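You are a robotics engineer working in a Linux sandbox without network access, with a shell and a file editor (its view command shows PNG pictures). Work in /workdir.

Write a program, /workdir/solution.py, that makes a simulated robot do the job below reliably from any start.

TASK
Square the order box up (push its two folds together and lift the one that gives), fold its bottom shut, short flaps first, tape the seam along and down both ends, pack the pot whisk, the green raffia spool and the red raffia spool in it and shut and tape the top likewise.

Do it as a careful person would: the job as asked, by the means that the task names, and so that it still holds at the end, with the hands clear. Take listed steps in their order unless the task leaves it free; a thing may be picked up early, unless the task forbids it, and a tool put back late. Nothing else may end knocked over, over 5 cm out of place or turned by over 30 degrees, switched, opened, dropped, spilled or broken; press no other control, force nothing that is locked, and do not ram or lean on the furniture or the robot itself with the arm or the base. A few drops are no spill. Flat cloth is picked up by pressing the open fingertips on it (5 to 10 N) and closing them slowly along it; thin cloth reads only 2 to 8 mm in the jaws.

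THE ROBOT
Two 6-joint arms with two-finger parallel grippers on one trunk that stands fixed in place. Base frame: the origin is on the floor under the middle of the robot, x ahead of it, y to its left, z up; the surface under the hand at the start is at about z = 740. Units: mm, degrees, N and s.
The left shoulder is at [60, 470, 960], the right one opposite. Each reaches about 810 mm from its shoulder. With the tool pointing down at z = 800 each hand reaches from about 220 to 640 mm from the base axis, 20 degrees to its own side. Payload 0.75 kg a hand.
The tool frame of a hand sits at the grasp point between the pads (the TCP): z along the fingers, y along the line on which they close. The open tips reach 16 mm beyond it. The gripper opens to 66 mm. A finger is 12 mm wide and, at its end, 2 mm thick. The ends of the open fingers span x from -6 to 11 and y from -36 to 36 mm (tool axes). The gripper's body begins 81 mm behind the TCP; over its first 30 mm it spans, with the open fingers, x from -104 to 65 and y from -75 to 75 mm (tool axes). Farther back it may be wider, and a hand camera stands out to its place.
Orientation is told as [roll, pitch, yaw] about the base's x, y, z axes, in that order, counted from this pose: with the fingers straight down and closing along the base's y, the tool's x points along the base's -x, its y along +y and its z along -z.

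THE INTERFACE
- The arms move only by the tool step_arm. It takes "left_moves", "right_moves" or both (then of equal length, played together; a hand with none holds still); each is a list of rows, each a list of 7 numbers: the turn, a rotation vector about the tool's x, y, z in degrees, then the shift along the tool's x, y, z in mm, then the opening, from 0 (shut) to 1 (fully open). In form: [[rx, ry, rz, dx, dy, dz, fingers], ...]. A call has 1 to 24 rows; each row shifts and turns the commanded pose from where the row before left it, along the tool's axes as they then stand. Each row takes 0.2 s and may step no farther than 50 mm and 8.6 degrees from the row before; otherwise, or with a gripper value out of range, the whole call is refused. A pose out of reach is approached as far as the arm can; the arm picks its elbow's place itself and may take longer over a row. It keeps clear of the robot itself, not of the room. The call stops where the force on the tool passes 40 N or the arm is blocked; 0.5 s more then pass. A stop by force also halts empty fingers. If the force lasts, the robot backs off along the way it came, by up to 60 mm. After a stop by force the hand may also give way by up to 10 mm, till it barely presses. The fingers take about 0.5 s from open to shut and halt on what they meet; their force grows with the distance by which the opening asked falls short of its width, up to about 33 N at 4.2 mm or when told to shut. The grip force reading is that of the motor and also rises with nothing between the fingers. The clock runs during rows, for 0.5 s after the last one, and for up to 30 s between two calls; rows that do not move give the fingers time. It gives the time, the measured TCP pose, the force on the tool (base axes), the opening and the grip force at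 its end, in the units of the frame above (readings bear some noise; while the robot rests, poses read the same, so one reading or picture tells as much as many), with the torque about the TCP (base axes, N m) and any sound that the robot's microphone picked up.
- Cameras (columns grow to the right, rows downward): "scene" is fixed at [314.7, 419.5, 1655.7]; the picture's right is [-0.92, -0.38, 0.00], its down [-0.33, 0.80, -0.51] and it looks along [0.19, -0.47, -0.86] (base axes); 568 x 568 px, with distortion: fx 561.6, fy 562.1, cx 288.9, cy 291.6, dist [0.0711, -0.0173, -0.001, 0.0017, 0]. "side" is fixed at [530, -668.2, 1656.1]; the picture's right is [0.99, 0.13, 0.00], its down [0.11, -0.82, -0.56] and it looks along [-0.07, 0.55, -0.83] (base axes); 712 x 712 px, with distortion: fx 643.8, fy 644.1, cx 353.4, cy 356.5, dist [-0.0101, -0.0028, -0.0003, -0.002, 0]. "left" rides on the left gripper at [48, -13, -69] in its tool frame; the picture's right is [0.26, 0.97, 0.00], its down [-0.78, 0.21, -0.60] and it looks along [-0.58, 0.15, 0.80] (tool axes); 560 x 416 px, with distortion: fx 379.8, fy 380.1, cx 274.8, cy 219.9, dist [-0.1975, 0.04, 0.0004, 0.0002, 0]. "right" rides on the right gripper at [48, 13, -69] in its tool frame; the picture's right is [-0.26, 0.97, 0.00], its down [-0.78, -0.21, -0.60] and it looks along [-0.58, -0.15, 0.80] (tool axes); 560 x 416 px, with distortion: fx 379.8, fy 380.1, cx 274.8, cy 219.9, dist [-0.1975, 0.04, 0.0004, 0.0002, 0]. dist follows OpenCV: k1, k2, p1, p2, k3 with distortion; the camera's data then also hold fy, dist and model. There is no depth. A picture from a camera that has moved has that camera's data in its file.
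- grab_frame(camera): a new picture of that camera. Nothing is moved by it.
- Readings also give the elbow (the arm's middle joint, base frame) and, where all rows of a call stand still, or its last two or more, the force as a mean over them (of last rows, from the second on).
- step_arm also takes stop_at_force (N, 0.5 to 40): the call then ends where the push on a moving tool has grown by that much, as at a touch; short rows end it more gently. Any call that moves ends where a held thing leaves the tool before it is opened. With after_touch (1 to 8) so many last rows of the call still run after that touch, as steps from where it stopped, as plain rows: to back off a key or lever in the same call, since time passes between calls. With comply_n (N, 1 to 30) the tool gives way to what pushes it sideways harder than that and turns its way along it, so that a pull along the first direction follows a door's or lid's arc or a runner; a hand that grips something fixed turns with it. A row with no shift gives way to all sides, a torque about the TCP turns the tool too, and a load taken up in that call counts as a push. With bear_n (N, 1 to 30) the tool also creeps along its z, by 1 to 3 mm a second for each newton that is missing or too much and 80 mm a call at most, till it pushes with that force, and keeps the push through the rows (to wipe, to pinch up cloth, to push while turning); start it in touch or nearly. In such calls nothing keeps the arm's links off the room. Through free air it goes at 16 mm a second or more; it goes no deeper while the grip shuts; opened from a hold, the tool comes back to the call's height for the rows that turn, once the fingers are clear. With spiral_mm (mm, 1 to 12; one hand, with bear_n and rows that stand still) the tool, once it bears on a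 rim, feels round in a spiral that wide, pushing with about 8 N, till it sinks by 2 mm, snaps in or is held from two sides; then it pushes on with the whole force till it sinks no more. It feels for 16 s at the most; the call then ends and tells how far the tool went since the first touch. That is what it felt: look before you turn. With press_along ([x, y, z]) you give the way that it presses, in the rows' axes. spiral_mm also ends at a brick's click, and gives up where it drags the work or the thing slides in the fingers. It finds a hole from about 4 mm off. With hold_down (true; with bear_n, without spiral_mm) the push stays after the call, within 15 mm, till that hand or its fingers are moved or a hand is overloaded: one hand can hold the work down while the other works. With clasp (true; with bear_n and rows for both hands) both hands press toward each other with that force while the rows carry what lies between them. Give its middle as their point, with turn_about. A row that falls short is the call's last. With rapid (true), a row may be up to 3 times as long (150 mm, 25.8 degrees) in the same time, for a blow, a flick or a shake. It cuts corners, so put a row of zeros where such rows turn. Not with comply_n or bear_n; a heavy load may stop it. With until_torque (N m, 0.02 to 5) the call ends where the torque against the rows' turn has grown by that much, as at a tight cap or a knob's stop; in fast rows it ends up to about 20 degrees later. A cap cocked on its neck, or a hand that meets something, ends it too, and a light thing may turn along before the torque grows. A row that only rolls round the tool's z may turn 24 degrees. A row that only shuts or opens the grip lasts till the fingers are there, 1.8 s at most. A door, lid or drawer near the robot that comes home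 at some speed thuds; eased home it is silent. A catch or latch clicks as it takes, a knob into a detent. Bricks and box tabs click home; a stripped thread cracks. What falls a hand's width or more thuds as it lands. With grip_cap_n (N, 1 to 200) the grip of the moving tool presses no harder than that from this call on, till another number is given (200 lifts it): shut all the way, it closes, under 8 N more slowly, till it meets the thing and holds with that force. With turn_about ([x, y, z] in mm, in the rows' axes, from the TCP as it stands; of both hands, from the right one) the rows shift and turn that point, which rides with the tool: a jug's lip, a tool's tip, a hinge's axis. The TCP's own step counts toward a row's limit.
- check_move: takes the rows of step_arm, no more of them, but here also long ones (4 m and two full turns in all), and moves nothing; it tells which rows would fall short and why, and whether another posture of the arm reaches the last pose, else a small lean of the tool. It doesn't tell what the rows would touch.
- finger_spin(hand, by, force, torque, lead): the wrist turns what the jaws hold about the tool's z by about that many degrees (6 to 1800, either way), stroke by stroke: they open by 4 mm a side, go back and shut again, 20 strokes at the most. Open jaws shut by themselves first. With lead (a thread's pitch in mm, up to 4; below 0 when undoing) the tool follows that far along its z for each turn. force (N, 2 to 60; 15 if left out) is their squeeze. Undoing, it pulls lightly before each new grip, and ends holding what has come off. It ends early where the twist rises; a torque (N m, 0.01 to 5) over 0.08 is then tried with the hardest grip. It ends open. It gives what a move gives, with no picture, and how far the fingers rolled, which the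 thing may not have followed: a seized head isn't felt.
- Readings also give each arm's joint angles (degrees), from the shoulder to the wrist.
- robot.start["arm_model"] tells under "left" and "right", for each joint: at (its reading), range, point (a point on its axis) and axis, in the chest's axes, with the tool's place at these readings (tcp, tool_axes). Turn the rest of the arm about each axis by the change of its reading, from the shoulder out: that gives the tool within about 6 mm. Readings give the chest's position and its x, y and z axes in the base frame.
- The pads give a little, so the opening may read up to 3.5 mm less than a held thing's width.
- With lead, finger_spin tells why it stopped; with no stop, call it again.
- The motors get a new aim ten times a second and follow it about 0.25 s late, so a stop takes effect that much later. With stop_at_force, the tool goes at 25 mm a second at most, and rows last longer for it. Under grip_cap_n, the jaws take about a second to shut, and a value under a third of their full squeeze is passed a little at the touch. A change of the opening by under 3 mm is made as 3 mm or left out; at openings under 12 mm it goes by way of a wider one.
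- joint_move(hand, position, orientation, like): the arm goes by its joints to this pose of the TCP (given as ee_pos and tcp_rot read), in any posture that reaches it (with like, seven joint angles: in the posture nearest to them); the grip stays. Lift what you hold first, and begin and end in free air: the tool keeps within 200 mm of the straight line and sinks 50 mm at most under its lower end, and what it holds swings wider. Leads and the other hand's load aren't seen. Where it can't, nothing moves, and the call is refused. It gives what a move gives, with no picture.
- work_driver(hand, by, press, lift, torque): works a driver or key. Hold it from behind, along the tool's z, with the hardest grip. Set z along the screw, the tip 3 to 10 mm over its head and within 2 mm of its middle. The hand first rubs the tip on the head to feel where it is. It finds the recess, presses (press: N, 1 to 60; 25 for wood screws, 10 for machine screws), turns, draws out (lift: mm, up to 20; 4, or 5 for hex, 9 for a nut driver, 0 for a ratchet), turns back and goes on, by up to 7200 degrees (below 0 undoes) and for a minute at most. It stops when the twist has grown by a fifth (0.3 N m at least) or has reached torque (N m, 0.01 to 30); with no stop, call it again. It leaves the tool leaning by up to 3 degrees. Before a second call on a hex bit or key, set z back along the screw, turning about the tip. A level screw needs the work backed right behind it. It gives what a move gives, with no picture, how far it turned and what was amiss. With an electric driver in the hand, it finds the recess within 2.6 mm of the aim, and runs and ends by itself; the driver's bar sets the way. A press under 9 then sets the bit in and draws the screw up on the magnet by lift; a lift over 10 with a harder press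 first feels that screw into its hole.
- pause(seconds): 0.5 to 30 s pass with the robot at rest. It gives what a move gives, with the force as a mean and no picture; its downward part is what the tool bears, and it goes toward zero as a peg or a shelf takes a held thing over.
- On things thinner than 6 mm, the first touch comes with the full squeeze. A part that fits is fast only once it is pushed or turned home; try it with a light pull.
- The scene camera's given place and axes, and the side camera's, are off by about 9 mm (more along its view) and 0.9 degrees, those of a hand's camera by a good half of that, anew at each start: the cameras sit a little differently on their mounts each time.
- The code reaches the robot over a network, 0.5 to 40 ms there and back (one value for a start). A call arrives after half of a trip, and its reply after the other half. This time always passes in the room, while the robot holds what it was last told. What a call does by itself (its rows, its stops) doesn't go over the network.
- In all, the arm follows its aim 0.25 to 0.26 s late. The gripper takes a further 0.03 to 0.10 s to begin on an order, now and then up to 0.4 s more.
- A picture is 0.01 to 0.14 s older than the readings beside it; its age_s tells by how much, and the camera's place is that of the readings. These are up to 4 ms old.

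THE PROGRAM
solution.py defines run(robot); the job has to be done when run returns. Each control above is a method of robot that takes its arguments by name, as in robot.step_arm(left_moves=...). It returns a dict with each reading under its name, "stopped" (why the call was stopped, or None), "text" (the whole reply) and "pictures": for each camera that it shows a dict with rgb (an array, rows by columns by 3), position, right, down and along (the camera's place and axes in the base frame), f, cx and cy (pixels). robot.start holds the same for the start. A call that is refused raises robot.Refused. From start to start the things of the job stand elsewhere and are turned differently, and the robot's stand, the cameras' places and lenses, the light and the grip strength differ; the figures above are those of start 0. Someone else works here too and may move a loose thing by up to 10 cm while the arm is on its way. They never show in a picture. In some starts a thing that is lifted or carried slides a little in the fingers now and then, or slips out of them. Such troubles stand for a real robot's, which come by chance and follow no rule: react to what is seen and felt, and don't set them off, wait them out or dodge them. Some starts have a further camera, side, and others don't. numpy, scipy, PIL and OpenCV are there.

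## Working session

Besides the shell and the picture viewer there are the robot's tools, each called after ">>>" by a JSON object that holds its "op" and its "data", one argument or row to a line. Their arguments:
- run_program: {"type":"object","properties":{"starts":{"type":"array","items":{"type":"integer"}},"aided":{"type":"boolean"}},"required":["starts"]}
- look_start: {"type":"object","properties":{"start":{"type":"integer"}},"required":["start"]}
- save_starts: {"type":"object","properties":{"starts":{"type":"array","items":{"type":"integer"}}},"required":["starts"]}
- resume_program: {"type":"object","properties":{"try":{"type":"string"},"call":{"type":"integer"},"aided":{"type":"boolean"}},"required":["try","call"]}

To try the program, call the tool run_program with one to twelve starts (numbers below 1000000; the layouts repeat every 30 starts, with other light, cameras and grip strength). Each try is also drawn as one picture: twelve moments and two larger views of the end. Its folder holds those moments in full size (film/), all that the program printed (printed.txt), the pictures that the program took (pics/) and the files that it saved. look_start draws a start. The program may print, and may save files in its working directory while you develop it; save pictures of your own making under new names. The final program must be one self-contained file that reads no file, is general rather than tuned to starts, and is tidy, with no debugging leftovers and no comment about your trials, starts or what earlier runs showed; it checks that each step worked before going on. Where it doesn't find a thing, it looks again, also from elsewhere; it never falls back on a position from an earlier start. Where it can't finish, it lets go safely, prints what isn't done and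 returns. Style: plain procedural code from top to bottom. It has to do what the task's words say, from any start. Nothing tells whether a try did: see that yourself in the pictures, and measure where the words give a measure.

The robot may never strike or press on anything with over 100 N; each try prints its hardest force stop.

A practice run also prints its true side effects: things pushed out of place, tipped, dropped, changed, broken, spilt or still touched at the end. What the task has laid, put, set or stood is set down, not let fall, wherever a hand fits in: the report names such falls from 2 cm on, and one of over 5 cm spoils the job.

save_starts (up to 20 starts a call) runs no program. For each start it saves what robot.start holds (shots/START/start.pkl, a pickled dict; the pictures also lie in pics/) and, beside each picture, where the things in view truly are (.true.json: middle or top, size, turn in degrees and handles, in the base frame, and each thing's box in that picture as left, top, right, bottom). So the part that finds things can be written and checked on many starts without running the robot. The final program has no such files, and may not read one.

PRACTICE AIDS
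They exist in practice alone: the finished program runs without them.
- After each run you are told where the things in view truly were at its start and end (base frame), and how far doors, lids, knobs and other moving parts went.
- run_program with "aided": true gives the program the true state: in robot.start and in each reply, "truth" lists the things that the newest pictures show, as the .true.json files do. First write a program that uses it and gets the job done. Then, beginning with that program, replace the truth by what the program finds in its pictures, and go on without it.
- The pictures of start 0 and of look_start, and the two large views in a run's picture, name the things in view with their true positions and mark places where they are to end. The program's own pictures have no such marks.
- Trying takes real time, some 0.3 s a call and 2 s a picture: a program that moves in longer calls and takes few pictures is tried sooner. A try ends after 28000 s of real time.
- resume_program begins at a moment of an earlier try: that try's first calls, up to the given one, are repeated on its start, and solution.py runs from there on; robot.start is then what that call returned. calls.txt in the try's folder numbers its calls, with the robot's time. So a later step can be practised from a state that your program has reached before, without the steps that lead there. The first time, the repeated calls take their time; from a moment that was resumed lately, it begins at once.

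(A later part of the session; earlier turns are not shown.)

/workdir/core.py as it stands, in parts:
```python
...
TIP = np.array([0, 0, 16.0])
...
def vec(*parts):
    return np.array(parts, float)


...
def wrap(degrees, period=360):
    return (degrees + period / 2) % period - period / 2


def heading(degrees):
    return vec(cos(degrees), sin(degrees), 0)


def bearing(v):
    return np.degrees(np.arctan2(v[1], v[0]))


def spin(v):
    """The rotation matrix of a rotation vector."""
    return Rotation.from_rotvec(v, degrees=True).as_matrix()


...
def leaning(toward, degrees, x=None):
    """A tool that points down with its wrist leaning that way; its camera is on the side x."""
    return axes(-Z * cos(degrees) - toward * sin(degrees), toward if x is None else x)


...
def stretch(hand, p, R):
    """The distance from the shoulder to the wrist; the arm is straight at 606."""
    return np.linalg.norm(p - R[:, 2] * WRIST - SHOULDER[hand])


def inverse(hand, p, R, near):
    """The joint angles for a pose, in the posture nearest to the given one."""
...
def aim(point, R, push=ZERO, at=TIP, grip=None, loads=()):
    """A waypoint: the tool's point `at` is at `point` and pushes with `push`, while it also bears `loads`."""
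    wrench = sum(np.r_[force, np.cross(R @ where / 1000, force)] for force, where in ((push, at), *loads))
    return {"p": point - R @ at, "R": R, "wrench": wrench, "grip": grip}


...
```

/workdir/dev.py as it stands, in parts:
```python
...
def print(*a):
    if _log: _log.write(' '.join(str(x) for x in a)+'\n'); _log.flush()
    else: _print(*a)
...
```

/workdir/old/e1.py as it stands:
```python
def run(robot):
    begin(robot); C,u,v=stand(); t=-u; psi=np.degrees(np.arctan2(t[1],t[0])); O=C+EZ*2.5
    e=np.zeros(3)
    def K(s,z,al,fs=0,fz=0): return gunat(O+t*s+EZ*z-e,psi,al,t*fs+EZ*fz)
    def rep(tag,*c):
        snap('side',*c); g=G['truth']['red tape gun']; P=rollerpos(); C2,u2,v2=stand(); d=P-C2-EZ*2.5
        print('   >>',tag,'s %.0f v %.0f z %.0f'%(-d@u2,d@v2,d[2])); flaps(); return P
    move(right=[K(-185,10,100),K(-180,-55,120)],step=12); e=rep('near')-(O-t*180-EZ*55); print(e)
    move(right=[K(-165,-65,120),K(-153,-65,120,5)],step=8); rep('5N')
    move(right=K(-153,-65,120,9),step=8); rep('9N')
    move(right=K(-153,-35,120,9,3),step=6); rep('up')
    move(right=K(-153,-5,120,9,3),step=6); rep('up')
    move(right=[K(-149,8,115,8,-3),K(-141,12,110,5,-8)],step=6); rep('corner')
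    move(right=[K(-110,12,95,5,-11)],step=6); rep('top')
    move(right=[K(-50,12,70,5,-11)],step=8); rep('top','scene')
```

```bash
cd /workdir
grep -h " th " runs/025*/log.txt | head -14 | cut -c1-120
cat > t1.py <<'EOF'
from core import *
np.set_printoptions(precision=0,suppress=True,linewidth=200)
def q_of(hand,w):
    try: return inverse(hand,w['p'],w['R'],vec(0,0,0,0,300,0)*1.0)
    except Trouble: return None
def ikp(hand,w):
    s=stretch(hand,w['p'],w['R'])
    if s>604: return None,s
    q=inverse(hand,w['p'],w['R'],vec(0,0,0,0,60,0))
    if q[4]<0: q[3]=wrap(q[3]+180); q[5]=wrap(q[5]+180); q[4]*=-1
    return q,s
if __name__=='__main__':
  for d,xs in ((25,-1),(0,-1),(-15,-1),(0,1),(25,1)):
    print('diag',d,xs)
    def hold(crease,u,lean): return aim(crease+spin(u*lean)@Z*32,spin(u*lean)@leaning(u,d,u*xs))
    for C,yaw in ((vec(416,-124,815),-86),(vec(370,-20,815),-110),(vec(380,-250,815),-65),(vec(500,-200,815),-110)):
        u=heading(yaw); v=np.cross(Z,u); cr=C-v*61+Z*75; u2=heading(-55); e=vec(412,-182,875)+np.cross(Z,u2)*75+Z*61; out=[]
        for p,uu,l in ((cr-v*70,u,60),(cr,u,60),(cr+Z*70,u,40),(vec(*cr[:2],995),u,15),(e+Z*35,u2,-5)):
            q,s=ikp('right',hold(p,uu,l)); out.append('%s'%(q[[0,2,3,4,5]] if q is not None else int(s)))
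        print('  ',*out)
EOF
python3 t1.py
```

```text
     C [395 -81 938] yaw -60.0 tilt 90 th 87 bot 162 160 -1 -1 top 0 0 0 0
    free C [396 -82 936] yaw -60.0 tilt 90 th 87 bot 99 99 -1 -1 top 0 0 0 0
     C [392 -85 936] yaw -59.0 tilt 90 th 87 bot 99 99 4 3 top 0 0 0 0
     C [403 -82 936] yaw -56.0 tilt 90 th 87 bot 99 96 23 14 top 0 0 0 1
     C [399 -85 936] yaw -56.0 tilt 90 th 87 bot 88 88 55 26 top 0 0 3 0
     C [404 -80 936] yaw -55.0 tilt 90 th 87 bot 89 88 72 58 top 0 0 0 4
     C [404 -80 936] yaw -55.0 tilt 90 th 87 bot 89 89 85 68 top 0 0 0 4
     C [397 -85 936] yaw -55.0 tilt 90 th 87 bot 90 90 89 90 top 0 0 4 0
diag 25 -1
   [  81.  145. -110.   46. -111.] [  66.  140. -126.   38. -107.] [ 57. 124. -33.  23. 160.] [ 45. 101.  12.  54. 124.] [ 29.  27.  26. 111.  93.]
   [  94.   87.  -69.   72. -138.] [  85.   94.  -74.   65. -137.] [  79.   88.  -49.   59. -159.] [ 68.  78. -14.  61. 178.] [ 29.  27.  26. 111.  93.]
   [ -1. 177. 100.  47. -33.] [ 13. 166. 123.  43. -49.] [ 16. 143.  49.  42.  42.] [ 19. 117.  28.  71.  74.] [ 29.  27.  26. 111.  93.]
   [  71.  128.  -93.   53. -121.] [  59.  127. -103.   45. -120.] [  50.  115.  -47.   34. -177.] [ 37.  95.   2.  53. 143.] [ 29.  27.  26. 111.  93.]
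diag 0 -1
   [  88.  126.  -73.   64. -137.] [  76.  123.  -80.   57. -140.] [ 68. 107. -43.  57. 174.] [ 56.  83. -12.  79. 143.] 608
   [  91.   50.  -55.  101. -156.] [  85.   61.  -57.   92. -156.] [  79.   52.  -40.   95. -172.] [ 69.  32. -16. 106. 174.] 608
   [  85.  174.  -90.   48. -139.] [  56.  165. -127.   34. -121.] [ 47. 141. -24.  36. 126.] [ 39. 113.  -4.  70. 105.] 608
   [  73.  107.  -64.   73. -142.] [  64.  106.  -70.   67. -146.] [  56.   93.  -42.   68. -179.] [ 44.  71. -14.  85. 155.] 608
diag -15 -1
   [  88.  113.  -62.   78. -145.] [  78.  110.  -67.   71. -149.] [ 70.  95. -44.  76. 175.] [ 60.  70. -21.  95. 147.] 610
   620 [  83.   25.  -57.  115. -171.] 617 643 610
   [  95.  165.  -76.   64. -135.] [  72.  158.  -96.   52. -135.] [ 61. 137. -46.  53. 155.] [ 50. 111. -20.  76. 121.] 610
   [  72.   92.  -56.   88. -150.] [  64.   91.  -60.   82. -154.] [ 57.  78. -42.  87. 178.] [ 47.  52. -20. 105. 155.] 610
diag 0 1
   [ 88. 126. -73.  64.  43.] [ 76. 123. -80.  57.  40.] [ 68. 107. -43.  57.  -6.] [ 56.  83. -12.  79. -37.] 608
   [ 91.  50. -55. 101.  24.] [ 85.  61. -57.  92.  24.] [ 79.  52. -40.  95.   8.] [ 69.  32. -16. 106.  -6.] 608
   [ 85. 174. -90.  48.  41.] [  56.  165. -127.   34.   59.] [ 47. 141. -24.  36. -54.] [ 39. 113.  -4.  70. -75.] 608
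   [ 73. 107. -64.  73.  38.] [ 64. 106. -70.  67.  34.] [ 56.  93. -42.  68.   1.] [ 44.  71. -14.  85. -25.] 608
diag 25 1
   [  81.  145. -110.   46.   69.] [  66.  140. -126.   38.   73.] [ 57. 124. -33.  23. -20.] [ 45. 101.  12.  54. -56.] [ 29.  27.  26. 111. -87.]
   [ 94.  87. -69.  72.  42.] [ 85.  94. -74.  65.  43.] [ 79.  88. -49.  59.  21.] [ 68.  78. -14.  61.  -2.] [ 29.  27.  26. 111. -87.]
   [ -1. 177. 100.  47. 147.] [ 13. 166. 123.  43. 131.] [  16.  143.   49.   42. -138.] [  19.  117.   28.   71. -106.] [ 29.  27.  26. 111. -87.]
   [ 71. 128. -93.  53.  59.] [  59.  127. -103.   45.   60.] [ 50. 115. -47.  34.   3.] [ 37.  95.   2.  53. -37.] [ 29.  27.  26. 111. -87.]
```

```bash
cd /workdir && cat > t2.py <<'EOF'
from t1 import *
ROLLER=vec(142,-52,0); PINCH=vec(-57,-17,0)
def gun(P,u,al,rel=55):
    Rg=spin(Z*bearing(u))@spin(Y*al)@spin(X*90)
    tR=np.diag([1.,-1,-1])@spin(Y*rel)
    return {'p':P+Rg@(PINCH-ROLLER),'R':Rg@tR}
print(gun(vec(0,0,0),X,90)['R'].round(2)*100)
for C,psi in (((419,-190),125),((408,-178),127),((382,-148),132),((400,-131),132),((420,-130),128),((420,-130),120),((420,-130),138),((430,-150),125)):
    u=heading(psi+180); v=np.cross(Z,u); print(C,psi)
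    for top in (938,865):
        c=vec(*C,top); out=[]
        for s,z,al in ((152,-62,148),(152,0,148),(141,11,110),(0,11,95),(-141,11,85),(-152,0,42),(-152,-62,40),(-230,20,50)):
            q,st=ikp('right',gun(c+u*s+Z*z,u,al)); out.append('%s%d'%(q[[3,4,5]] if q is not None else '--',st))
        print('  ',top,*out)
    c=vec(*C,936); print('   left short',[int(stretch('left',c-u*s+Z*z-leaning(-u,l)@TIP,leaning(-u,l))) for s,z,l in ((160,58,25),(105,-35,10))],'pack',[int(stretch('left',vec(*C,790)-u*s,leaning(-u,l))) for s,l in ((0,15),(35,15),(0,25))])
EOF
python3 t2.py
```

```text
[[   0. -100.    0.]
 [ -82.   -0.   57.]
 [ -57.   -0.  -82.]]
(419, -190) 125
   938 [ 62.  97. -36.]573 [ 63. 102. -27.]584 [ 36.  81. -32.]540 [ 9. 64. -7.]487 [-19.  71.  25.]516 [-59. 104.  20.]595 [-58.  98.  31.]576 --644
   865 [ 61.  93. -44.]567 [ 62.  96. -37.]571 [ 38.  70. -41.]500 [ 11.  51. -10.]438 [-21.  58.  31.]469 [-56.  95.  34.]568 [-57.  91.  41.]558 --614
   left short [552, 628] pack [700, 665, 667]
(408, -178) 127
   938 [ 62.  97. -36.]572 [ 63. 102. -27.]584 [ 36.  81. -33.]539 [ 9. 64. -7.]487 [-19.  71.  25.]515 [-59. 104.  20.]594 [-58.  98.  31.]575 --644
   865 [ 61.  93. -44.]566 [ 62.  96. -37.]570 [ 38.  70. -41.]500 [ 11.  51. -10.]438 [-22.  58.  31.]468 [-56.  95.  34.]568 [-57.  91.  41.]558 --614
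   left short [539, 614] pack [684, 650, 652]
(382, -148) 132
   938 [ 62.  97. -36.]572 [ 63. 102. -27.]584 [ 36.  81. -32.]540 [ 9. 64. -7.]487 [-19.  71.  25.]516 [-59. 104.  20.]595 [-58.  98.  31.]576 --645
   865 [ 61.  93. -44.]567 [ 62.  96. -37.]571 [ 38.  70. -41.]500 [ 11.  51. -10.]438 [-21.  58.  31.]469 [-56.  95.  34.]569 [-57.  91.  41.]558 --614
   left short [512, 580] pack [647, 613, 615]
(400, -131) 132
   938 [ 63.  97. -31.]587 [ 65. 103. -20.]598 [ 35.  82. -29.]555 [ 9. 65. -6.]505 [-18.  72.  23.]533 --610 [-59.  99.  25.]592 --659
   865 [ 62.  93. -39.]582 [ 63.  97. -32.]586 [ 37.  70. -38.]517 [10. 51. -9.]458 [-20.  59.  28.]487 [-57.  96.  29.]584 [-58.  92.  37.]574 --629
   left short [503, 573] pack [640, 606, 608]
(420, -130) 128
   938 [ 63.  94. -32.]579 [ 64.  99. -23.]591 [ 34.  80. -27.]554 [ 6. 65. -2.]513 [-19.  75.  24.]549 --633 --616 --681
   865 [ 63.  90. -40.]574 [ 63.  93. -34.]578 [ 36.  68. -36.]516 [ 7. 51. -4.]467 [-21.  61.  30.]505 --608 [-58.  97.  29.]599 --653
   left short [506, 579] pack [648, 614, 616]
(420, -130) 120
   938 [ 64.  85. -42.]522 [ 64.  89. -34.]535 [ 32.  73. -23.]519 [-0. 64.  9.]507 [-23.  81.  31.]568 --676 --661 --726
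   865 [ 65.  81. -50.]516 [ 64.  84. -43.]521 [ 35.  61. -32.]477 [-0. 50.  9.]460 [-25.  66.  38.]526 --653 --646 --699
   left short [503, 578] pack [648, 613, 615]
(420, -130) 138
   938 --646 --657 [ 36.  95. -26.]599 [ 14.  69. -15.]524 [-13.  69.  14.]527 [-57.  94.  21.]576 [-58.  89.  31.]556 --624
   865 --641 --645 [ 37.  79. -38.]563 [ 16.  55. -20.]479 [-15.  55.  18.]481 [-57.  86.  33.]549 [-59.  83.  41.]537 [-51.  96.  26.]592
   left short [518, 585] pack [650, 617, 619]
(430, -150) 125
   938 [ 63.  93. -34.]572 [ 64.  98. -25.]584 [ 34.  79. -27.]548 [ 6. 65. -2.]509 [-19.  75.  25.]546 --632 --615 --680
   865 [ 63.  89. -42.]567 [ 63.  93. -35.]571 [ 37.  68. -36.]509 [ 7. 51. -4.]462 [-22.  61.  31.]502 --607 [-58.  98.  30.]598 --652
   left short [524, 599] pack [670, 635, 637]
```

```bash
cd /workdir; ls; cat core.py
```

```text
L
Y
Z
__pycache__
core.py
dev.py
e1.py
lib0.py
lib1.py
lib2.py
mk
old
pics
runs
s_flaps.py
s_long.py
s_short.py
sheet.py
shots
solution.py
start0
steps.py
t1.py
t2.py
truths.py
v
"""Squares up the order box, shuts and tapes its bottom, packs it, and shuts and tapes its top.

Units are mm, degrees and N. Places are in the robot's base frame.
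"""
import cv2
import numpy as np
from scipy import ndimage
from scipy.optimize import least_squares
from scipy.spatial.transform import Rotation

HANDS = ("left", "right")
X, Y, Z = np.eye(3)
ZERO = np.zeros(3)
TABLE = 740.0

# The arms: six joints each, from the shoulder to the wrist.
SHOULDER = {"left": np.array([60.0, 470, 960]), "right": np.array([60.0, -470, 960])}
MIRROR = {"left": -1, "right": 1}
LOWEST = np.array([-173, -102, 4, -173, -103, -173])
HIGHEST = np.array([173, 69, 176, 173, 124, 173])
STIFFNESS = np.array([1.2, 5.5, 5.0, 1.2, 1.7, 1.2])  # N m per degree
WRIST = 199.7
TIP = np.array([0, 0, 16.0])
DOWN = np.diag([-1.0, 1, -1])

arm = {}    # per hand: the pose last commanded and what it was meant to achieve
state = {}  # the robot, its latest reply and what is known of the things


class Trouble(Exception):
    """A step could not be done."""


# ---------------------------------------------------------------- geometry

def vec(*parts):
    return np.array(parts, float)


def unit(v):
    return np.asarray(v, float) / np.linalg.norm(v)


def sin(degrees):
    return np.sin(np.radians(degrees))


def cos(degrees):
    return np.cos(np.radians(degrees))


def wrap(degrees, period=360):
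    return (degrees + period / 2) % period - period / 2


def heading(degrees):
    return vec(cos(degrees), sin(degrees), 0)


def bearing(v):
    return np.degrees(np.arctan2(v[1], v[0]))


def spin(v):
    """The rotation matrix of a rotation vector."""
    return Rotation.from_rotvec(v, degrees=True).as_matrix()


def rotvec(R):
    return Rotation.from_matrix(R).as_rotvec(degrees=True)


def axes(z, x):
    """Axes with this z, and with x as near to the given one as can be."""
    z = unit(z)
    x = unit(x - z * (x @ z))
    return np.column_stack([x, np.cross(z, x), z])


def leaning(toward, degrees, x=None):
    """A tool that points down with its wrist leaning that way; its camera is on the side x."""
    return axes(-Z * cos(degrees) - toward * sin(degrees), toward if x is None else x)


def forward(hand, q):
    """The tool's place and axes at these joint angles."""
    side = MIRROR[hand]
    R = spin(Z * side * q[0]) @ spin(Y * q[1])
    p = SHOULDER[hand] + R @ vec(60, 0, 300)
    R = R @ spin(Y * q[2])
    p = p + R[:, 2] * 300
    R = R @ spin(Z * side * q[3]) @ spin(Y * q[4]) @ spin(Z * side * q[5])
    return p + R[:, 2] * WRIST, R


def stretch(hand, p, R):
    """The distance from the shoulder to the wrist; the arm is straight at 606."""
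    return np.linalg.norm(p - R[:, 2] * WRIST - SHOULDER[hand])


def inverse(hand, p, R, near):
    """The joint angles for a pose, in the posture nearest to the given one."""
    w = p - R[:, 2] * WRIST - SHOULDER[hand]
    far, upper, side = np.linalg.norm(w), np.hypot(60, 300), MIRROR[hand]
    if far > 612:
        raise Trouble(f"{np.round(p)} is out of the {hand} hand's reach")
    far = min(far, 604)
    slope = np.degrees(np.arctan2(np.hypot(w[0], w[1]), w[2]))
    lift = slope - np.degrees(np.arccos((upper ** 2 + far ** 2 - 9e4) / (2 * upper * far))) - 11.31
    fore = slope + np.degrees(np.arccos((9e4 + far ** 2 - upper ** 2) / (600 * far)))
    M = (spin(Z * bearing(w)) @ spin(Y * fore)).T @ R
    roll, twist = bearing(M[:, 2]), bearing((-M[2, 0], M[2, 1]))
    bend = np.degrees(np.arccos(np.clip(M[2, 2], -1, 1)))
    both = [vec(side * bearing(w), lift, fore - lift, side * wrap(roll + flip), bend * cos(flip),
                side * wrap(twist + flip)) for flip in (0, 180)]
    return min(both, key=lambda q: np.abs(q - near)[3:].sum() + 3 * max(0, abs(q[3]) - 115))


def jacobian(hand, q):
    p, R = forward(hand, q)
    moved = [forward(hand, q + step) for step in np.eye(6) * 0.01]
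    return np.array([np.r_[(p2 - p) / 1000, np.radians(rotvec(R2 @ R.T))] for p2, R2 in moved]).T / np.radians(0.01)


# ---------------------------------------------------------------- moving soft arms

def call(control, **arguments):
    reply = getattr(state["robot"], control)(**arguments)
    if "time_s" in reply:
        state["reply"] = reply
    state["heard"] += [line[6:].strip() for line in reply["text"].splitlines() if line.startswith("heard:")]
    return reply


def pose(hand):
    """The tool's measured place and axes."""
    reply = state["reply"]
    return vec(*reply[hand + "_ee_pos"]), Rotation.from_euler("xyz", reply[hand + "_tcp_rot"], True).as_matrix() @ DOWN


def fingertip(hand):
    p, R = pose(hand)
    return p + R @ TIP


def gap(hand):
    return state["reply"][hand + "_grip_width"]


def joints(hand):
    return inverse(hand, *pose(hand), np.delete(state["reply"][hand + "_joint angles"], 2))


def aim(point, R, push=ZERO, at=TIP, grip=None, loads=()):
    """A waypoint: the tool's point `at` is at `point` and pushes with `push`, while it also bears `loads`."""
    wrench = sum(np.r_[force, np.cross(R @ where / 1000, force)] for force, where in ((push, at), *loads))
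    return {"p": point - R @ at, "R": R, "wrench": wrench, "grip": grip}


def aimed(hand, shift=ZERO, grip=None):
    """A waypoint, without any push, where the hand is now meant to be or that far from there."""
    p, R = forward(hand, arm[hand]["q"])
    return aim(p + shift, R, at=ZERO, grip=grip)


def forget(hand):
    """Takes the measured pose for the commanded one, as the robot does after a stop."""
    arm[hand].update(sent=pose(hand), q=joints(hand), wrench=np.zeros(6), slip=np.zeros(6))


def command(hand, q, wrench, slip):
    """The pose to ask for, so that the joints reach q against their friction and a load."""
    p, R = forward(hand, q)
    out = np.hypot(*(p - R[:, 2] * WRIST - SHOULDER[hand])[:2]) / 1000
    lead = vec(0.08, 0.3 + 0.62 * out, 0.43, 0.18, 0.23, 0.16) * slip + vec(0, 0.35 - 1.3 * out, 0, 0, 0, 0)
    return forward(hand, q + lead + arm[hand]["trim"] + jacobian(hand, q).T @ wrench / STIFFNESS)


def leg(hand, start, goal, count, by_joints):
    """That many rows from one state of an arm to a waypoint."""
    p, R = forward(hand, start["q"])
    turn = rotvec(R.T @ goal["R"])
    end = inverse(hand, goal["p"], goal["R"], start["q"])
    rows = [start]
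    for part in np.arange(1, count + 1) / count:
        last = rows[-1]
        if by_joints:
            q = start["q"] + (end - start["q"]) * part
        else:
            q = inverse(hand, p + (goal["p"] - p) * part, R @ spin(turn * part), last["q"])
        q = np.clip(q, LOWEST, HIGHEST)
        wrench = start["wrench"] + (goal["wrench"] - start["wrench"]) * part
        slip = np.clip(last["slip"] + (q - last["q"]) * 4, -1, 1)
        grip = last["grip"] if goal["grip"] is None else goal["grip"]
        rows.append({"q": q, "wrench": wrench, "slip": slip, "grip": grip, "sent": command(hand, q, wrench, slip)})
    return rows[1:]


def steps(start, rows):
    """The rows as step_arm takes them."""
    out = []
    for before, row in zip([start] + rows, rows):
        (p, R), (p2, R2) = before["sent"], row["sent"]
        out.append([float(value) for value in (*rotvec(R.T @ R2), *(R.T @ (p2 - p)), row["grip"])])
    return out


def play(plan, **options):
    """Sends planned rows. False if the robot stopped on the way."""
    for first in range(0, len(next(iter(plan.values()))), 24):
        part = {hand: rows[first:first + 24] for hand, rows in plan.items()}
        reply = call("step_arm", **{hand + "_moves": steps(arm[hand], rows) for hand, rows in part.items()}, **options)
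        for hand, rows in part.items():
            arm[hand].update(rows[-1])
        if reply["stopped"]:
            for hand in HANDS:
                forget(hand)
            return False
    return True


def move(step=30, turn=7, by_joints=False, **ways):
    """Takes one hand or both through their waypoints together, `step` mm and `turn` degrees a row at most."""
    ways = {hand: way if isinstance(way, list) else [way] for hand, way in ways.items()}
    plan = {hand: [arm[hand]] for hand in ways}
    for index in range(max(map(len, ways.values()))):
        goals = {hand: way[min(index, len(way) - 1)] for hand, way in ways.items()}
        count = 2
        for _ in range(8):
            legs = {hand: leg(hand, plan[hand][-1], goals[hand], count, by_joints) for hand in ways}
            rows = np.array([steps(plan[hand][-1], legs[hand]) for hand in ways])
            turns, shifts = np.linalg.norm(rows[..., :3], axis=2), np.linalg.norm(rows[..., 3:6], axis=2)
            excess = max(turns.max() / 8.4, shifts.max() / 48, turns[:, -1].max() / turn, shifts[:, -1].max() / step)
            if excess <= 1:
                break
            count = min(int(count * excess) + 1, 120)
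        else:
            raise Trouble("no smooth way for the arm")
        for hand in ways:
            plan[hand] += legs[hand]
    return play({hand: rows[1:] for hand, rows in plan.items()})


def fingers(**openings):
    """Sets the opening of one hand or both, in mm, and waits for the fingers."""
    return play({hand: [{**arm[hand], "grip": min(width / 66, 1.0)}] for hand, width in openings.items()})


def settle(*hands):
    """In free air, trims the command till the hands are read where they are meant to be."""
    for _ in range(3):
        plan = {}
        for hand in hands:
            own = arm[hand]
            miss = own["q"] - joints(hand)
            if np.linalg.norm(forward(hand, own["q"])[0] - pose(hand)[0]) > 2 and np.abs(miss).max() < 4:
                own["trim"] = np.clip(own["trim"] + np.clip(miss, -1.2, 1.2), -2.5, 2.5)
                slip = np.clip(own["slip"] + miss * 4, -1, 1)
                plan[hand] = [{"slip": slip, "grip": own["grip"], "sent": command(hand, own["q"], own["wrench"], slip)}]
        if not plan:
            return
        play(plan)


def wake(robot):
    """Gives each arm a known command, a little above where it stands."""
    state.update(robot=robot, reply=robot.start, heard=[])
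    for hand in HANDS:
        p, R = pose(hand)
        p = p + Z * 25
        call("joint_move", hand=hand, position=p.tolist(), like=state["reply"][hand + "_joint angles"],
             orientation=Rotation.from_matrix(R @ DOWN).as_euler("xyz", True).tolist())
        arm[hand] = {"grip": 1.0, "trim": np.zeros(6)}
        forget(hand)
        arm[hand]["sent"] = (p, R)
```

```bash
cd /workdir; cat dev.py steps.py e1.py mk L Y; cat old/s_flaps.py
```

```text
# ---- dev only
import os, pickle, glob, sys
np.set_printoptions(precision=0, suppress=True, linewidth=200, formatter={'float':lambda x:'%.0f'%x})
_log=open('log.txt','w') if 'runs' in os.getcwd() else None
_print=print
def print(*a):
    if _log: _log.write(' '.join(str(x) for x in a)+'\n'); _log.flush()
    else: _print(*a)
TR={}; D={'n':0}
_call=call
def note(r):
    for t in r.get('truth') or []: TR[t['name'].replace('order box ','')]=t
def call(control,**kw):
    r=_call(control,**kw); D['n']+=1; note(r)
    odd=[l for l in r['text'].split('\n') if not any(l.startswith(k) for k in('time_s','left_','right_','chest')) and 'joints allow' not in l and 'stops so far' not in l and l.strip()]
    if odd and control!='grab_frame': print('   #%d'%D['n'],' | '.join(odd)[:150])
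    if control=='step_arm' and (D.get('verbose') or r['stopped']):
        for h in HANDS:
            if h+'_moves' in kw: m=np.array(kw[h+'_moves']); print('     #%d %s rows %d sum'%(D['n'],h[0],len(m)),pose(h)[1]@m[:,3:6].sum(0),'first',pose(h)[1]@m[0,3:6],'tip',fingertip(h),'F',vec(*r[h+'_force']),'trim',arm[h]['trim']*10,'slip',arm[h]['slip']*10)
    if control=='grab_frame' and r.get('truth'):
        os.makedirs('data',exist_ok=True); c=r['pictures'][kw['camera']]
        pickle.dump({'cam':c,'truth':dict(TR),'pose':{h:pose(h) for h in HANDS},'q':{h:joints(h) for h in HANDS},'tag':D.get('tag'),'name':kw['camera'],'state':{k:v for k,v in state.items() if k not in('robot','reply')}},open('data/%03d_%s.pkl'%(D['n'],kw['camera']),'wb'))
    return r
def snap(*cams):
    return [call('grab_frame',camera=c)['pictures'][c] for c in cams if c in state['robot'].start['pictures'] or c!='side']
def mark(tag):
    r=state['reply']; os.makedirs('state',exist_ok=True); D['tag']=tag
    pickle.dump({'key':r['right_ee_pos']+r['left_ee_pos'],'arm':arm,'D':D,'TR':TR,'state':{k:v for k,v in state.items() if k not in('robot','reply')}},open('state/%.1f.pkl'%r['time_s'],'wb'))
    print('== MARK',tag,'call',D['n'],'t',r['time_s'])
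def begin(robot):
    if robot.start['time_s']==0: note(robot.start); wake(robot); return None
    t=robot.start['time_s']; key=np.array(robot.start['right_ee_pos']+robot.start['left_ee_pos']); best=None
    for f in sorted(glob.glob('/workdir/runs/*/state/*.pkl')):
        d=abs(float(os.path.basename(f)[:-4])-t)
        if d<4:
            s=pickle.load(open(f,'rb')); e=np.abs(np.array(s['key'])-key).max()+d
            if 'arm' in s and e<16 and (best is None or e<=best[0]): best=(e,f,s)
    if not best: print('NO STATE'); raise SystemExit
    s=best[2]; arm.update(s['arm']); state.update(s['state'],robot=robot,reply=robot.start); D.update(s['D']); TR.update(s['TR']); note(robot.start)
    print('resumed',best[1][14:],D['tag'],'%.1f'%best[0]); return D['tag']
def err(tag='',*hs):
    print('#%d'%D['n'],tag,' | '.join('%s e%s F%s w%.0f q%s'%(h[0],pose(h)[0]-forward(h,arm[h]['q'])[0],np.array(state['reply'][h+'_force']),gap(h),joints(h)) for h in hs or HANDS))
def tbox():
    """true box: middle of the walls, u (left to right), w (toward the bottom flaps), theta"""
    b=TR['order box']; c=np.array(b['centre']); f=TR['front bottom flap']
    piv=lambda n:np.array(TR[n]['pivot'])
    u=heading(b['yaw']); w=unit(piv('front bottom flap')-c); w=unit(w-u*(w@u)); n=np.cross(w,u); th=TR['left wall']['now']
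    return c+73.25*(u*cos(th)+n*sin(th)),u,w,th
def tell(tag='',cams=('scene',)):
    snap(*cams); f=lambda n:'%d'%TR[n]['now'] if n in TR else '?'; C,u,w,th=tbox()
    print('  #%d'%D['n'],tag,'C',C,'yaw %.0f'%bearing(u),'w',w*100,'th %.0f'%th,'bot',*[f(n+' bottom flap') for n in('left','right','front','back')],'top',*[f(n+' top flap') for n in('left','right','front','back')])
def stages(robot,table,stop=None):
    tag=begin(robot); names=[n for n,_ in table]
    for n,f in table[names.index(tag)+1 if tag else 0:]:
        f(); mark(n)
        if n==stop: break


# ---------------------------------------------------------------- the steps

def push_folds(c, u, height, force):
    """Pushes the folds of the flat box together on their hinge lines and lifts the right one.

    Returns what the further lifting needs, or None if the fold did not give."""
    v = np.cross(Z, u)
    left, right = c - u * 152 - v * 10, c + u * 312 - v * 10
    brace, lifter, edge = leaning(-u, 17, -u), leaning(u, 15, -v), vec(0, -33, 16)
    move(left=aim(left + Z * 90, brace, grip=0), right=aim(right + Z * 90, lifter, at=edge, grip=1), by_joints=True)
    move(left=aim(left + Z * 20, brace), right=aim(right + Z * 20, lifter, at=edge), step=14)
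    settle(*HANDS)
    move(left=aim(left - Z * 5, brace), right=aim(right - Z * 5, lifter, at=edge), step=6)
    left[2], right[2] = fingertip("left")[2], spot("right", edge)[2] + height
    move(left=aim(left + u * 3, brace, -Z * 2), right=aim(right - u * 4, lifter, at=edge), step=6)
    settle("right")
    move(left=[aim(left + u * 8, brace, u * push * 0.8 - Z * (2 + push / 3)) for push in (0, 5, 13)],
         right=[aim(right - u * 20, lifter, -u * push, at=edge) for push in (0, 5, 13)], step=7)
    left, crease = fingertip("left"), spot("right", edge) - u * 150 - Z * 5
    err('contact %.0f'%((crease - left) @ u))

    def folds(angle, inward, down, lean=17, below=0):
        fold = crease + (u * cos(angle) + Z * sin(angle)) * 150 - Z * below
        return (aim(left, leaning(-u, lean, -u), u * inward * 0.8 - Z * 6), aim(fold, lifter, -u * inward - Z * down, at=edge))

    both([folds(8, 13, -1), folds(8, force, 0), folds(10, force, 0)], step=5)
    call("pause", seconds=0.5)
    both([folds(20, force - 3, 2), folds(34, 13, 2)], step=7)
    apart = np.linalg.norm(spot("right", edge) - fingertip("left")) - np.linalg.norm(crease + u * 150 + Z * 5 - left)
    tell('34 apart %.0f'%apart); err()
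    both([folds(*a) for a in [(50, 10, 3, 19, 0), (62, 8, 4, 27, 0), (75, 7, 6, 35, 0), (86, 5, 9, 39, 0)]], step=8); tell(86); err()
    move(left=[aim(left - u * 25 + Z * 25, leaning(-u, 39, -u)), aim(left - u * 110 + Z * 150, leaning(-u, 30, -u))]); tell('left off')
    move(right=[folds(*a)[1] for a in [(100, 2, 10), (115, 1, 8), (130, 0, 7), (137, 0, 7)]], step=8)
    call('pause',seconds=6); tell('held'); err('', 'right')
    move(right=[folds(a, 0, 0, below=b)[1] for a, b in ((125, -8), (105, -14), (90, -25), (90, -70))], step=12); tell('free')


def clasp(point, u, force, cone=0, clear=0):
    """Waypoints for both hands' shut fingers on the end walls, in line with this point."""
    v = np.cross(Z, u)
    roll = spin(u * cone)
    return tuple(aim(point + side * u * (140 + clear), roll @ leaning(side * u, 50, -v), -side * u * force + Z * 0.8 * (force > 0), grip=0)
                 for side in (-1, 1))


def turn_up(C, u, C2, u2, offset, high, cone):
    v = np.cross(Z, u)
    start, end = C - v * offset, C2 + Z * offset
    both([clasp(start + Z * 130, u, 0, cone[0], 50)], by_joints=True)
    both([clasp(start, u, 0, cone[0], 22)], step=20); settle(*HANDS); err('beside')
    both([clasp(start, u, force, cone[0]) for force in (0, 13)], step=7); err('clasped'); tell()
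    for part in (0.25,0.5,0.75,1):
        p = start + (end - start) * part; p[2] = start[2] + (TABLE + high - start[2]) * min(1,part*1.33)
        both([clasp(p, unit(u + (u2 - u) * part), 13, cone[0] + (cone[1] - cone[0]) * part)], step=12); err(part); tell()
    both([clasp(end, u2, 13, cone[1])], step=8); err('down'); tell()
    both([clasp(end, u2, 0, cone[1]), clasp(end, u2, 0, cone[1], 25)], step=10); tell('let go')
    both([clasp(end + Z * 100, u2, 0, 0, 60)])


def stand_up(C, u, C2, u2):
    """Takes the lying box by its upper near flap and stands it on its far end, with its middle at C2."""
    def hold(crease, u, lean, back=0, grip=None):
        R = spin(u * lean) @ leaning(u, 25, -u)
        return aim(crease + spin(u * lean) @ Z * (32 + back), R, Z * 1.5 * (grip is None), grip=grip)
    v, v2 = np.cross(Z, u), np.cross(Z, u2)
    crease, end = C - v * 61 + Z * 75, C2 + v2 * 75 + Z * 61
    move(right=hold(crease + Z * 70 - v * 70, u, 55, grip=1), by_joints=True)
    move(right=hold(crease - Z * 14 - v * 70, u, 65, grip=1), step=20); settle('right'); err('before','right'); tell(cams=('scene','right'))
    move(right=[hold(crease - Z * 14, u, 65, grip=1), hold(crease, u, 65, grip=1)], step=12); tell()
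    fingers(right=0); err('pinched','right'); tell()
    top = vec(*end[:2], TABLE + 265)
    for part, rise, lean in ((0.1, 0.55, 45), (0.5, 1, 20), (1, 1, -8)):
        p = crease + (top - crease) * vec(part, part, rise)
        move(right=hold(p, unit(u + (u2 - u) * part), lean), step=15); err(part,'right'); tell()
    move(right=hold(end, u2, -3), step=10); err('down','right'); tell()
    fingers(right=66); tell('open')
    move(right=hold(end, u2, -3, 90, 1)); tell('off')


def spot(hand, at):
    p, R = pose(hand)
    return p + R @ at


def both(pairs, **options):
    return move(left=[pair[0] for pair in pairs], right=[pair[1] for pair in pairs], **options)

def sq():
    b=TR['order box']; c=np.array(b['centre']); c[2]=740; push_folds(c,heading(b['yaw']),8.7,22)
def up():
    C,u,w,th=tbox(); stand_up(C,u,vec(419,-190,740+135),heading(-55))
def run(robot):
    stages(robot,[('square',sq),('up',up)])
#!/bin/bash
cd /workdir; cat core.py "$@" > solution.py; python3 -m py_compile solution.py
#!/bin/bash
d=$(ls -d /workdir/runs/*/ | tail -1); echo $d; cut -c1-${1:-170} $d/log.txt
#!/usr/bin/env python3
# Y cols width run|- cam idx,idx|all x y z halfmm [cam ...]  crops about a 3D point (halfmm 0 = whole)
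import sys,glob,cv2,numpy as np,os
from sheet import sheet
from lib0 import loadcam,project
if os.path.exists('/workdir/v/a.png'): os.remove('/workdir/v/a.png')
r=sys.argv[3]; d=sorted(glob.glob('/workdir/runs/%s*/'%('' if r=='-' else r)))[-1]; ims=[]; a=sys.argv[4:]
while a:
    cam,idx,x,y,z,w=a[:6]; a=a[6:]; f=sorted(glob.glob(d+'pics/*_%s.png'%cam)); P=np.array([x,y,z],float); w=float(w)
    I=range(len(f)) if idx=='all' else range(*slice(*[int(k) if k else None for k in idx.split(':')]).indices(len(f))) if ':' in idx else [int(i) for i in idx.split(',')]
    for i in I:
        if i>=len(f): continue
        c=loadcam(f[i]); im=c['rgb'][...,::-1]
        if w:
            uv=project(c,P); s=w*c['f']/((P-c['position'])@c['along']); n=int(sys.argv[2])
            im=cv2.warpAffine(im,np.array([[2*s/n,0,uv[0]-s],[0,2*s/n,uv[1]-s]]),(n,n),flags=cv2.INTER_CUBIC|cv2.WARP_INVERSE_MAP)
        im=np.ascontiguousarray(im); cv2.putText(im,os.path.basename(f[i])[:-4],(3,14),0,.5,(0,255,255),1); ims.append(im)
sheet(ims,'/workdir/v/a.png',int(sys.argv[1]),int(sys.argv[2]))
sc=lambda th:(np.sin(np.radians(th)),np.cos(np.radians(th)))
up=lambda P,z:(P[0]+EZ*z,*P[1:])
def shorts(C,u,v):
    S={'left':-1,'right':1}
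    def P(s,z,F=(0,0),lean=0.15): return {h:T(C+S[h]*u*(136-s)+EZ*(z-3.5)+v*14,aimx(-EZ-S[h]*u*lean+v*0.12,-v),-S[h]*u*F[0]+EZ*F[1]) for h in HANDS}
    def arc(th,r,F,lean=0.15):
        s,c=sc(th); return P(r*s-3*c,r*c+3*s,(F*c,-F*s),lean)
    K=[P(-25,58)]+[arc(*a) for a in((0,58,2),(25,58,5),(50,58,4),(75,55,4),(100,50,4),(125,46,5,0.1),(145,43,6,0),(162,43,12,-0.08))]
    move(**{h:[k[h] for k in K] for h in HANDS},step=10); snap('side'); err('over'); flaps()
    K=[P(38,-25,lean=0),P(38,40)]; move(**{h:[k[h] for k in K] for h in HANDS},step=15); snap('side'); flaps('free')
def longs(C,u,v):
    RL=aimx(-EZ+u*0.65,-u); d=unit(v-0.4*u); RR=aimx(-EZ+d*0.9,-d)
    def L(th,F,r=58,out=0):
        s,c=sc(th); y=73-r*s+3*c+out; z=r*c+3*s
        if y>33: return W(C-u*55+v*(y-33)+EZ*z-RL[:,2]*16,RL,F*(-v*c-EZ*s),RL.T@(v*33)+vec(0,0,16),1)
        return T(C-u*55+EZ*(40*c/s+2),RL,-2*F*s*EZ,1)
    def R(th,F,r=58,out=0):
        s,c=sc(th); return T(C-u*52-v*(73-r*s+3*c+out)+EZ*(r*c+3*s),RR,F*(v*c-EZ*s))
    move(left=W(want('left')[0]+EZ*65-u*20,want('left')[1]),right=W(want('right')[0]+EZ*65,want('right')[1]))
    move(left=[up(L(0,0,out=15),40),L(0,0,out=15)],right=[up(R(0,0,out=25),40),R(0,0,out=25)])
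    for a,b,F in((0,0,3),(15,25,8),(35,50,8),(52,68,7),(65,75,7)):
        move(left=L(a,F),right=R(b,F),step=8); snap('side'); err('%d %d'%(a,b)); flaps()
    move(right=[R(60,0,out=20),up(R(60,0,out=90),40)])
    move(left=L(90,9),step=6); snap('side'); err('held'); flaps()
def gunW(Rg,ref,P,F=(0,0,0),wg=WG,g=None):
    tp,tR=G['hold']
    return W(P+Rg@(tp-ref),Rg@tR,F,tR.T@(ROLLER-tp),g,[(EZ*wg,tR.T@(COM-tp))])
def gunat(P,psi,al,F=(0,0,0)):
    return gunW(turn(EZ,psi+180)@turn(EY,al)@turn(EX,90),ROLLER,P,F)
def hold2(tag=''):
    g=G['truth']['red tape gun']; c=np.array(g['centre']); h=np.array(g['handles'][0]); p,R0=pose('right')
    def res(x):
        R=Rot.from_rotvec(x).as_matrix()
        return np.r_[(c+R@vec(-93.4,-17,0)-h),(np.degrees(np.arccos(R[2,2]))-g['tilt']),0.1*(R[:,1]+R0[:,1])*57,((np.degrees(np.arctan2(R[1,0],R[0,0]))-g['yaw']+180)%360-180)*np.hypot(R[0,0],R[1,0])]
    Rg=Rot.from_rotvec(least_squares(res,Rot.from_matrix(R0@np.diag([1.,-1,-1])@turn(EY,30)).as_rotvec()).x).as_matrix()
    print('#%d'%G['n'],tag,'roller',np.round(c+Rg@ROLLER),'a',np.round(Rg[:,0]*100),'c',np.round(Rg[:,2]*100),'rel',np.round(rotvec(np.diag([1.,-1,-1])@R0.T@Rg)),'F',np.round(force('right')),'q',np.round(joints('right')[ACTIVE]).astype(int))
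    return Rg.T@(p-c),Rg.T@R0
def takegun():
    g=G['truth']['red tape gun']; a=turn(EZ,g['yaw'])[:,0]; p=np.array(g['handles'][0])+a*36; R=aimx(-EZ,a)
    move(right=W(p+EZ*230-a*100,aimx(-EZ,-a),g=1),joint=True)
    move(right=W(p+EZ*120,R),joint=True); move(right=W(p-EZ*2,R),step=15); err('gun','right'); fingers(right=0)
    move(right=W(p+EZ*170,R,EZ*4,g=0),step=12); snap('side'); G['hold']=hold2('lift')
def rollerpos():
    G['hold']=hold2(); p,R=pose('right'); tp,tR=G['hold']; return p+R@tR.T@(ROLLER-tp)
```

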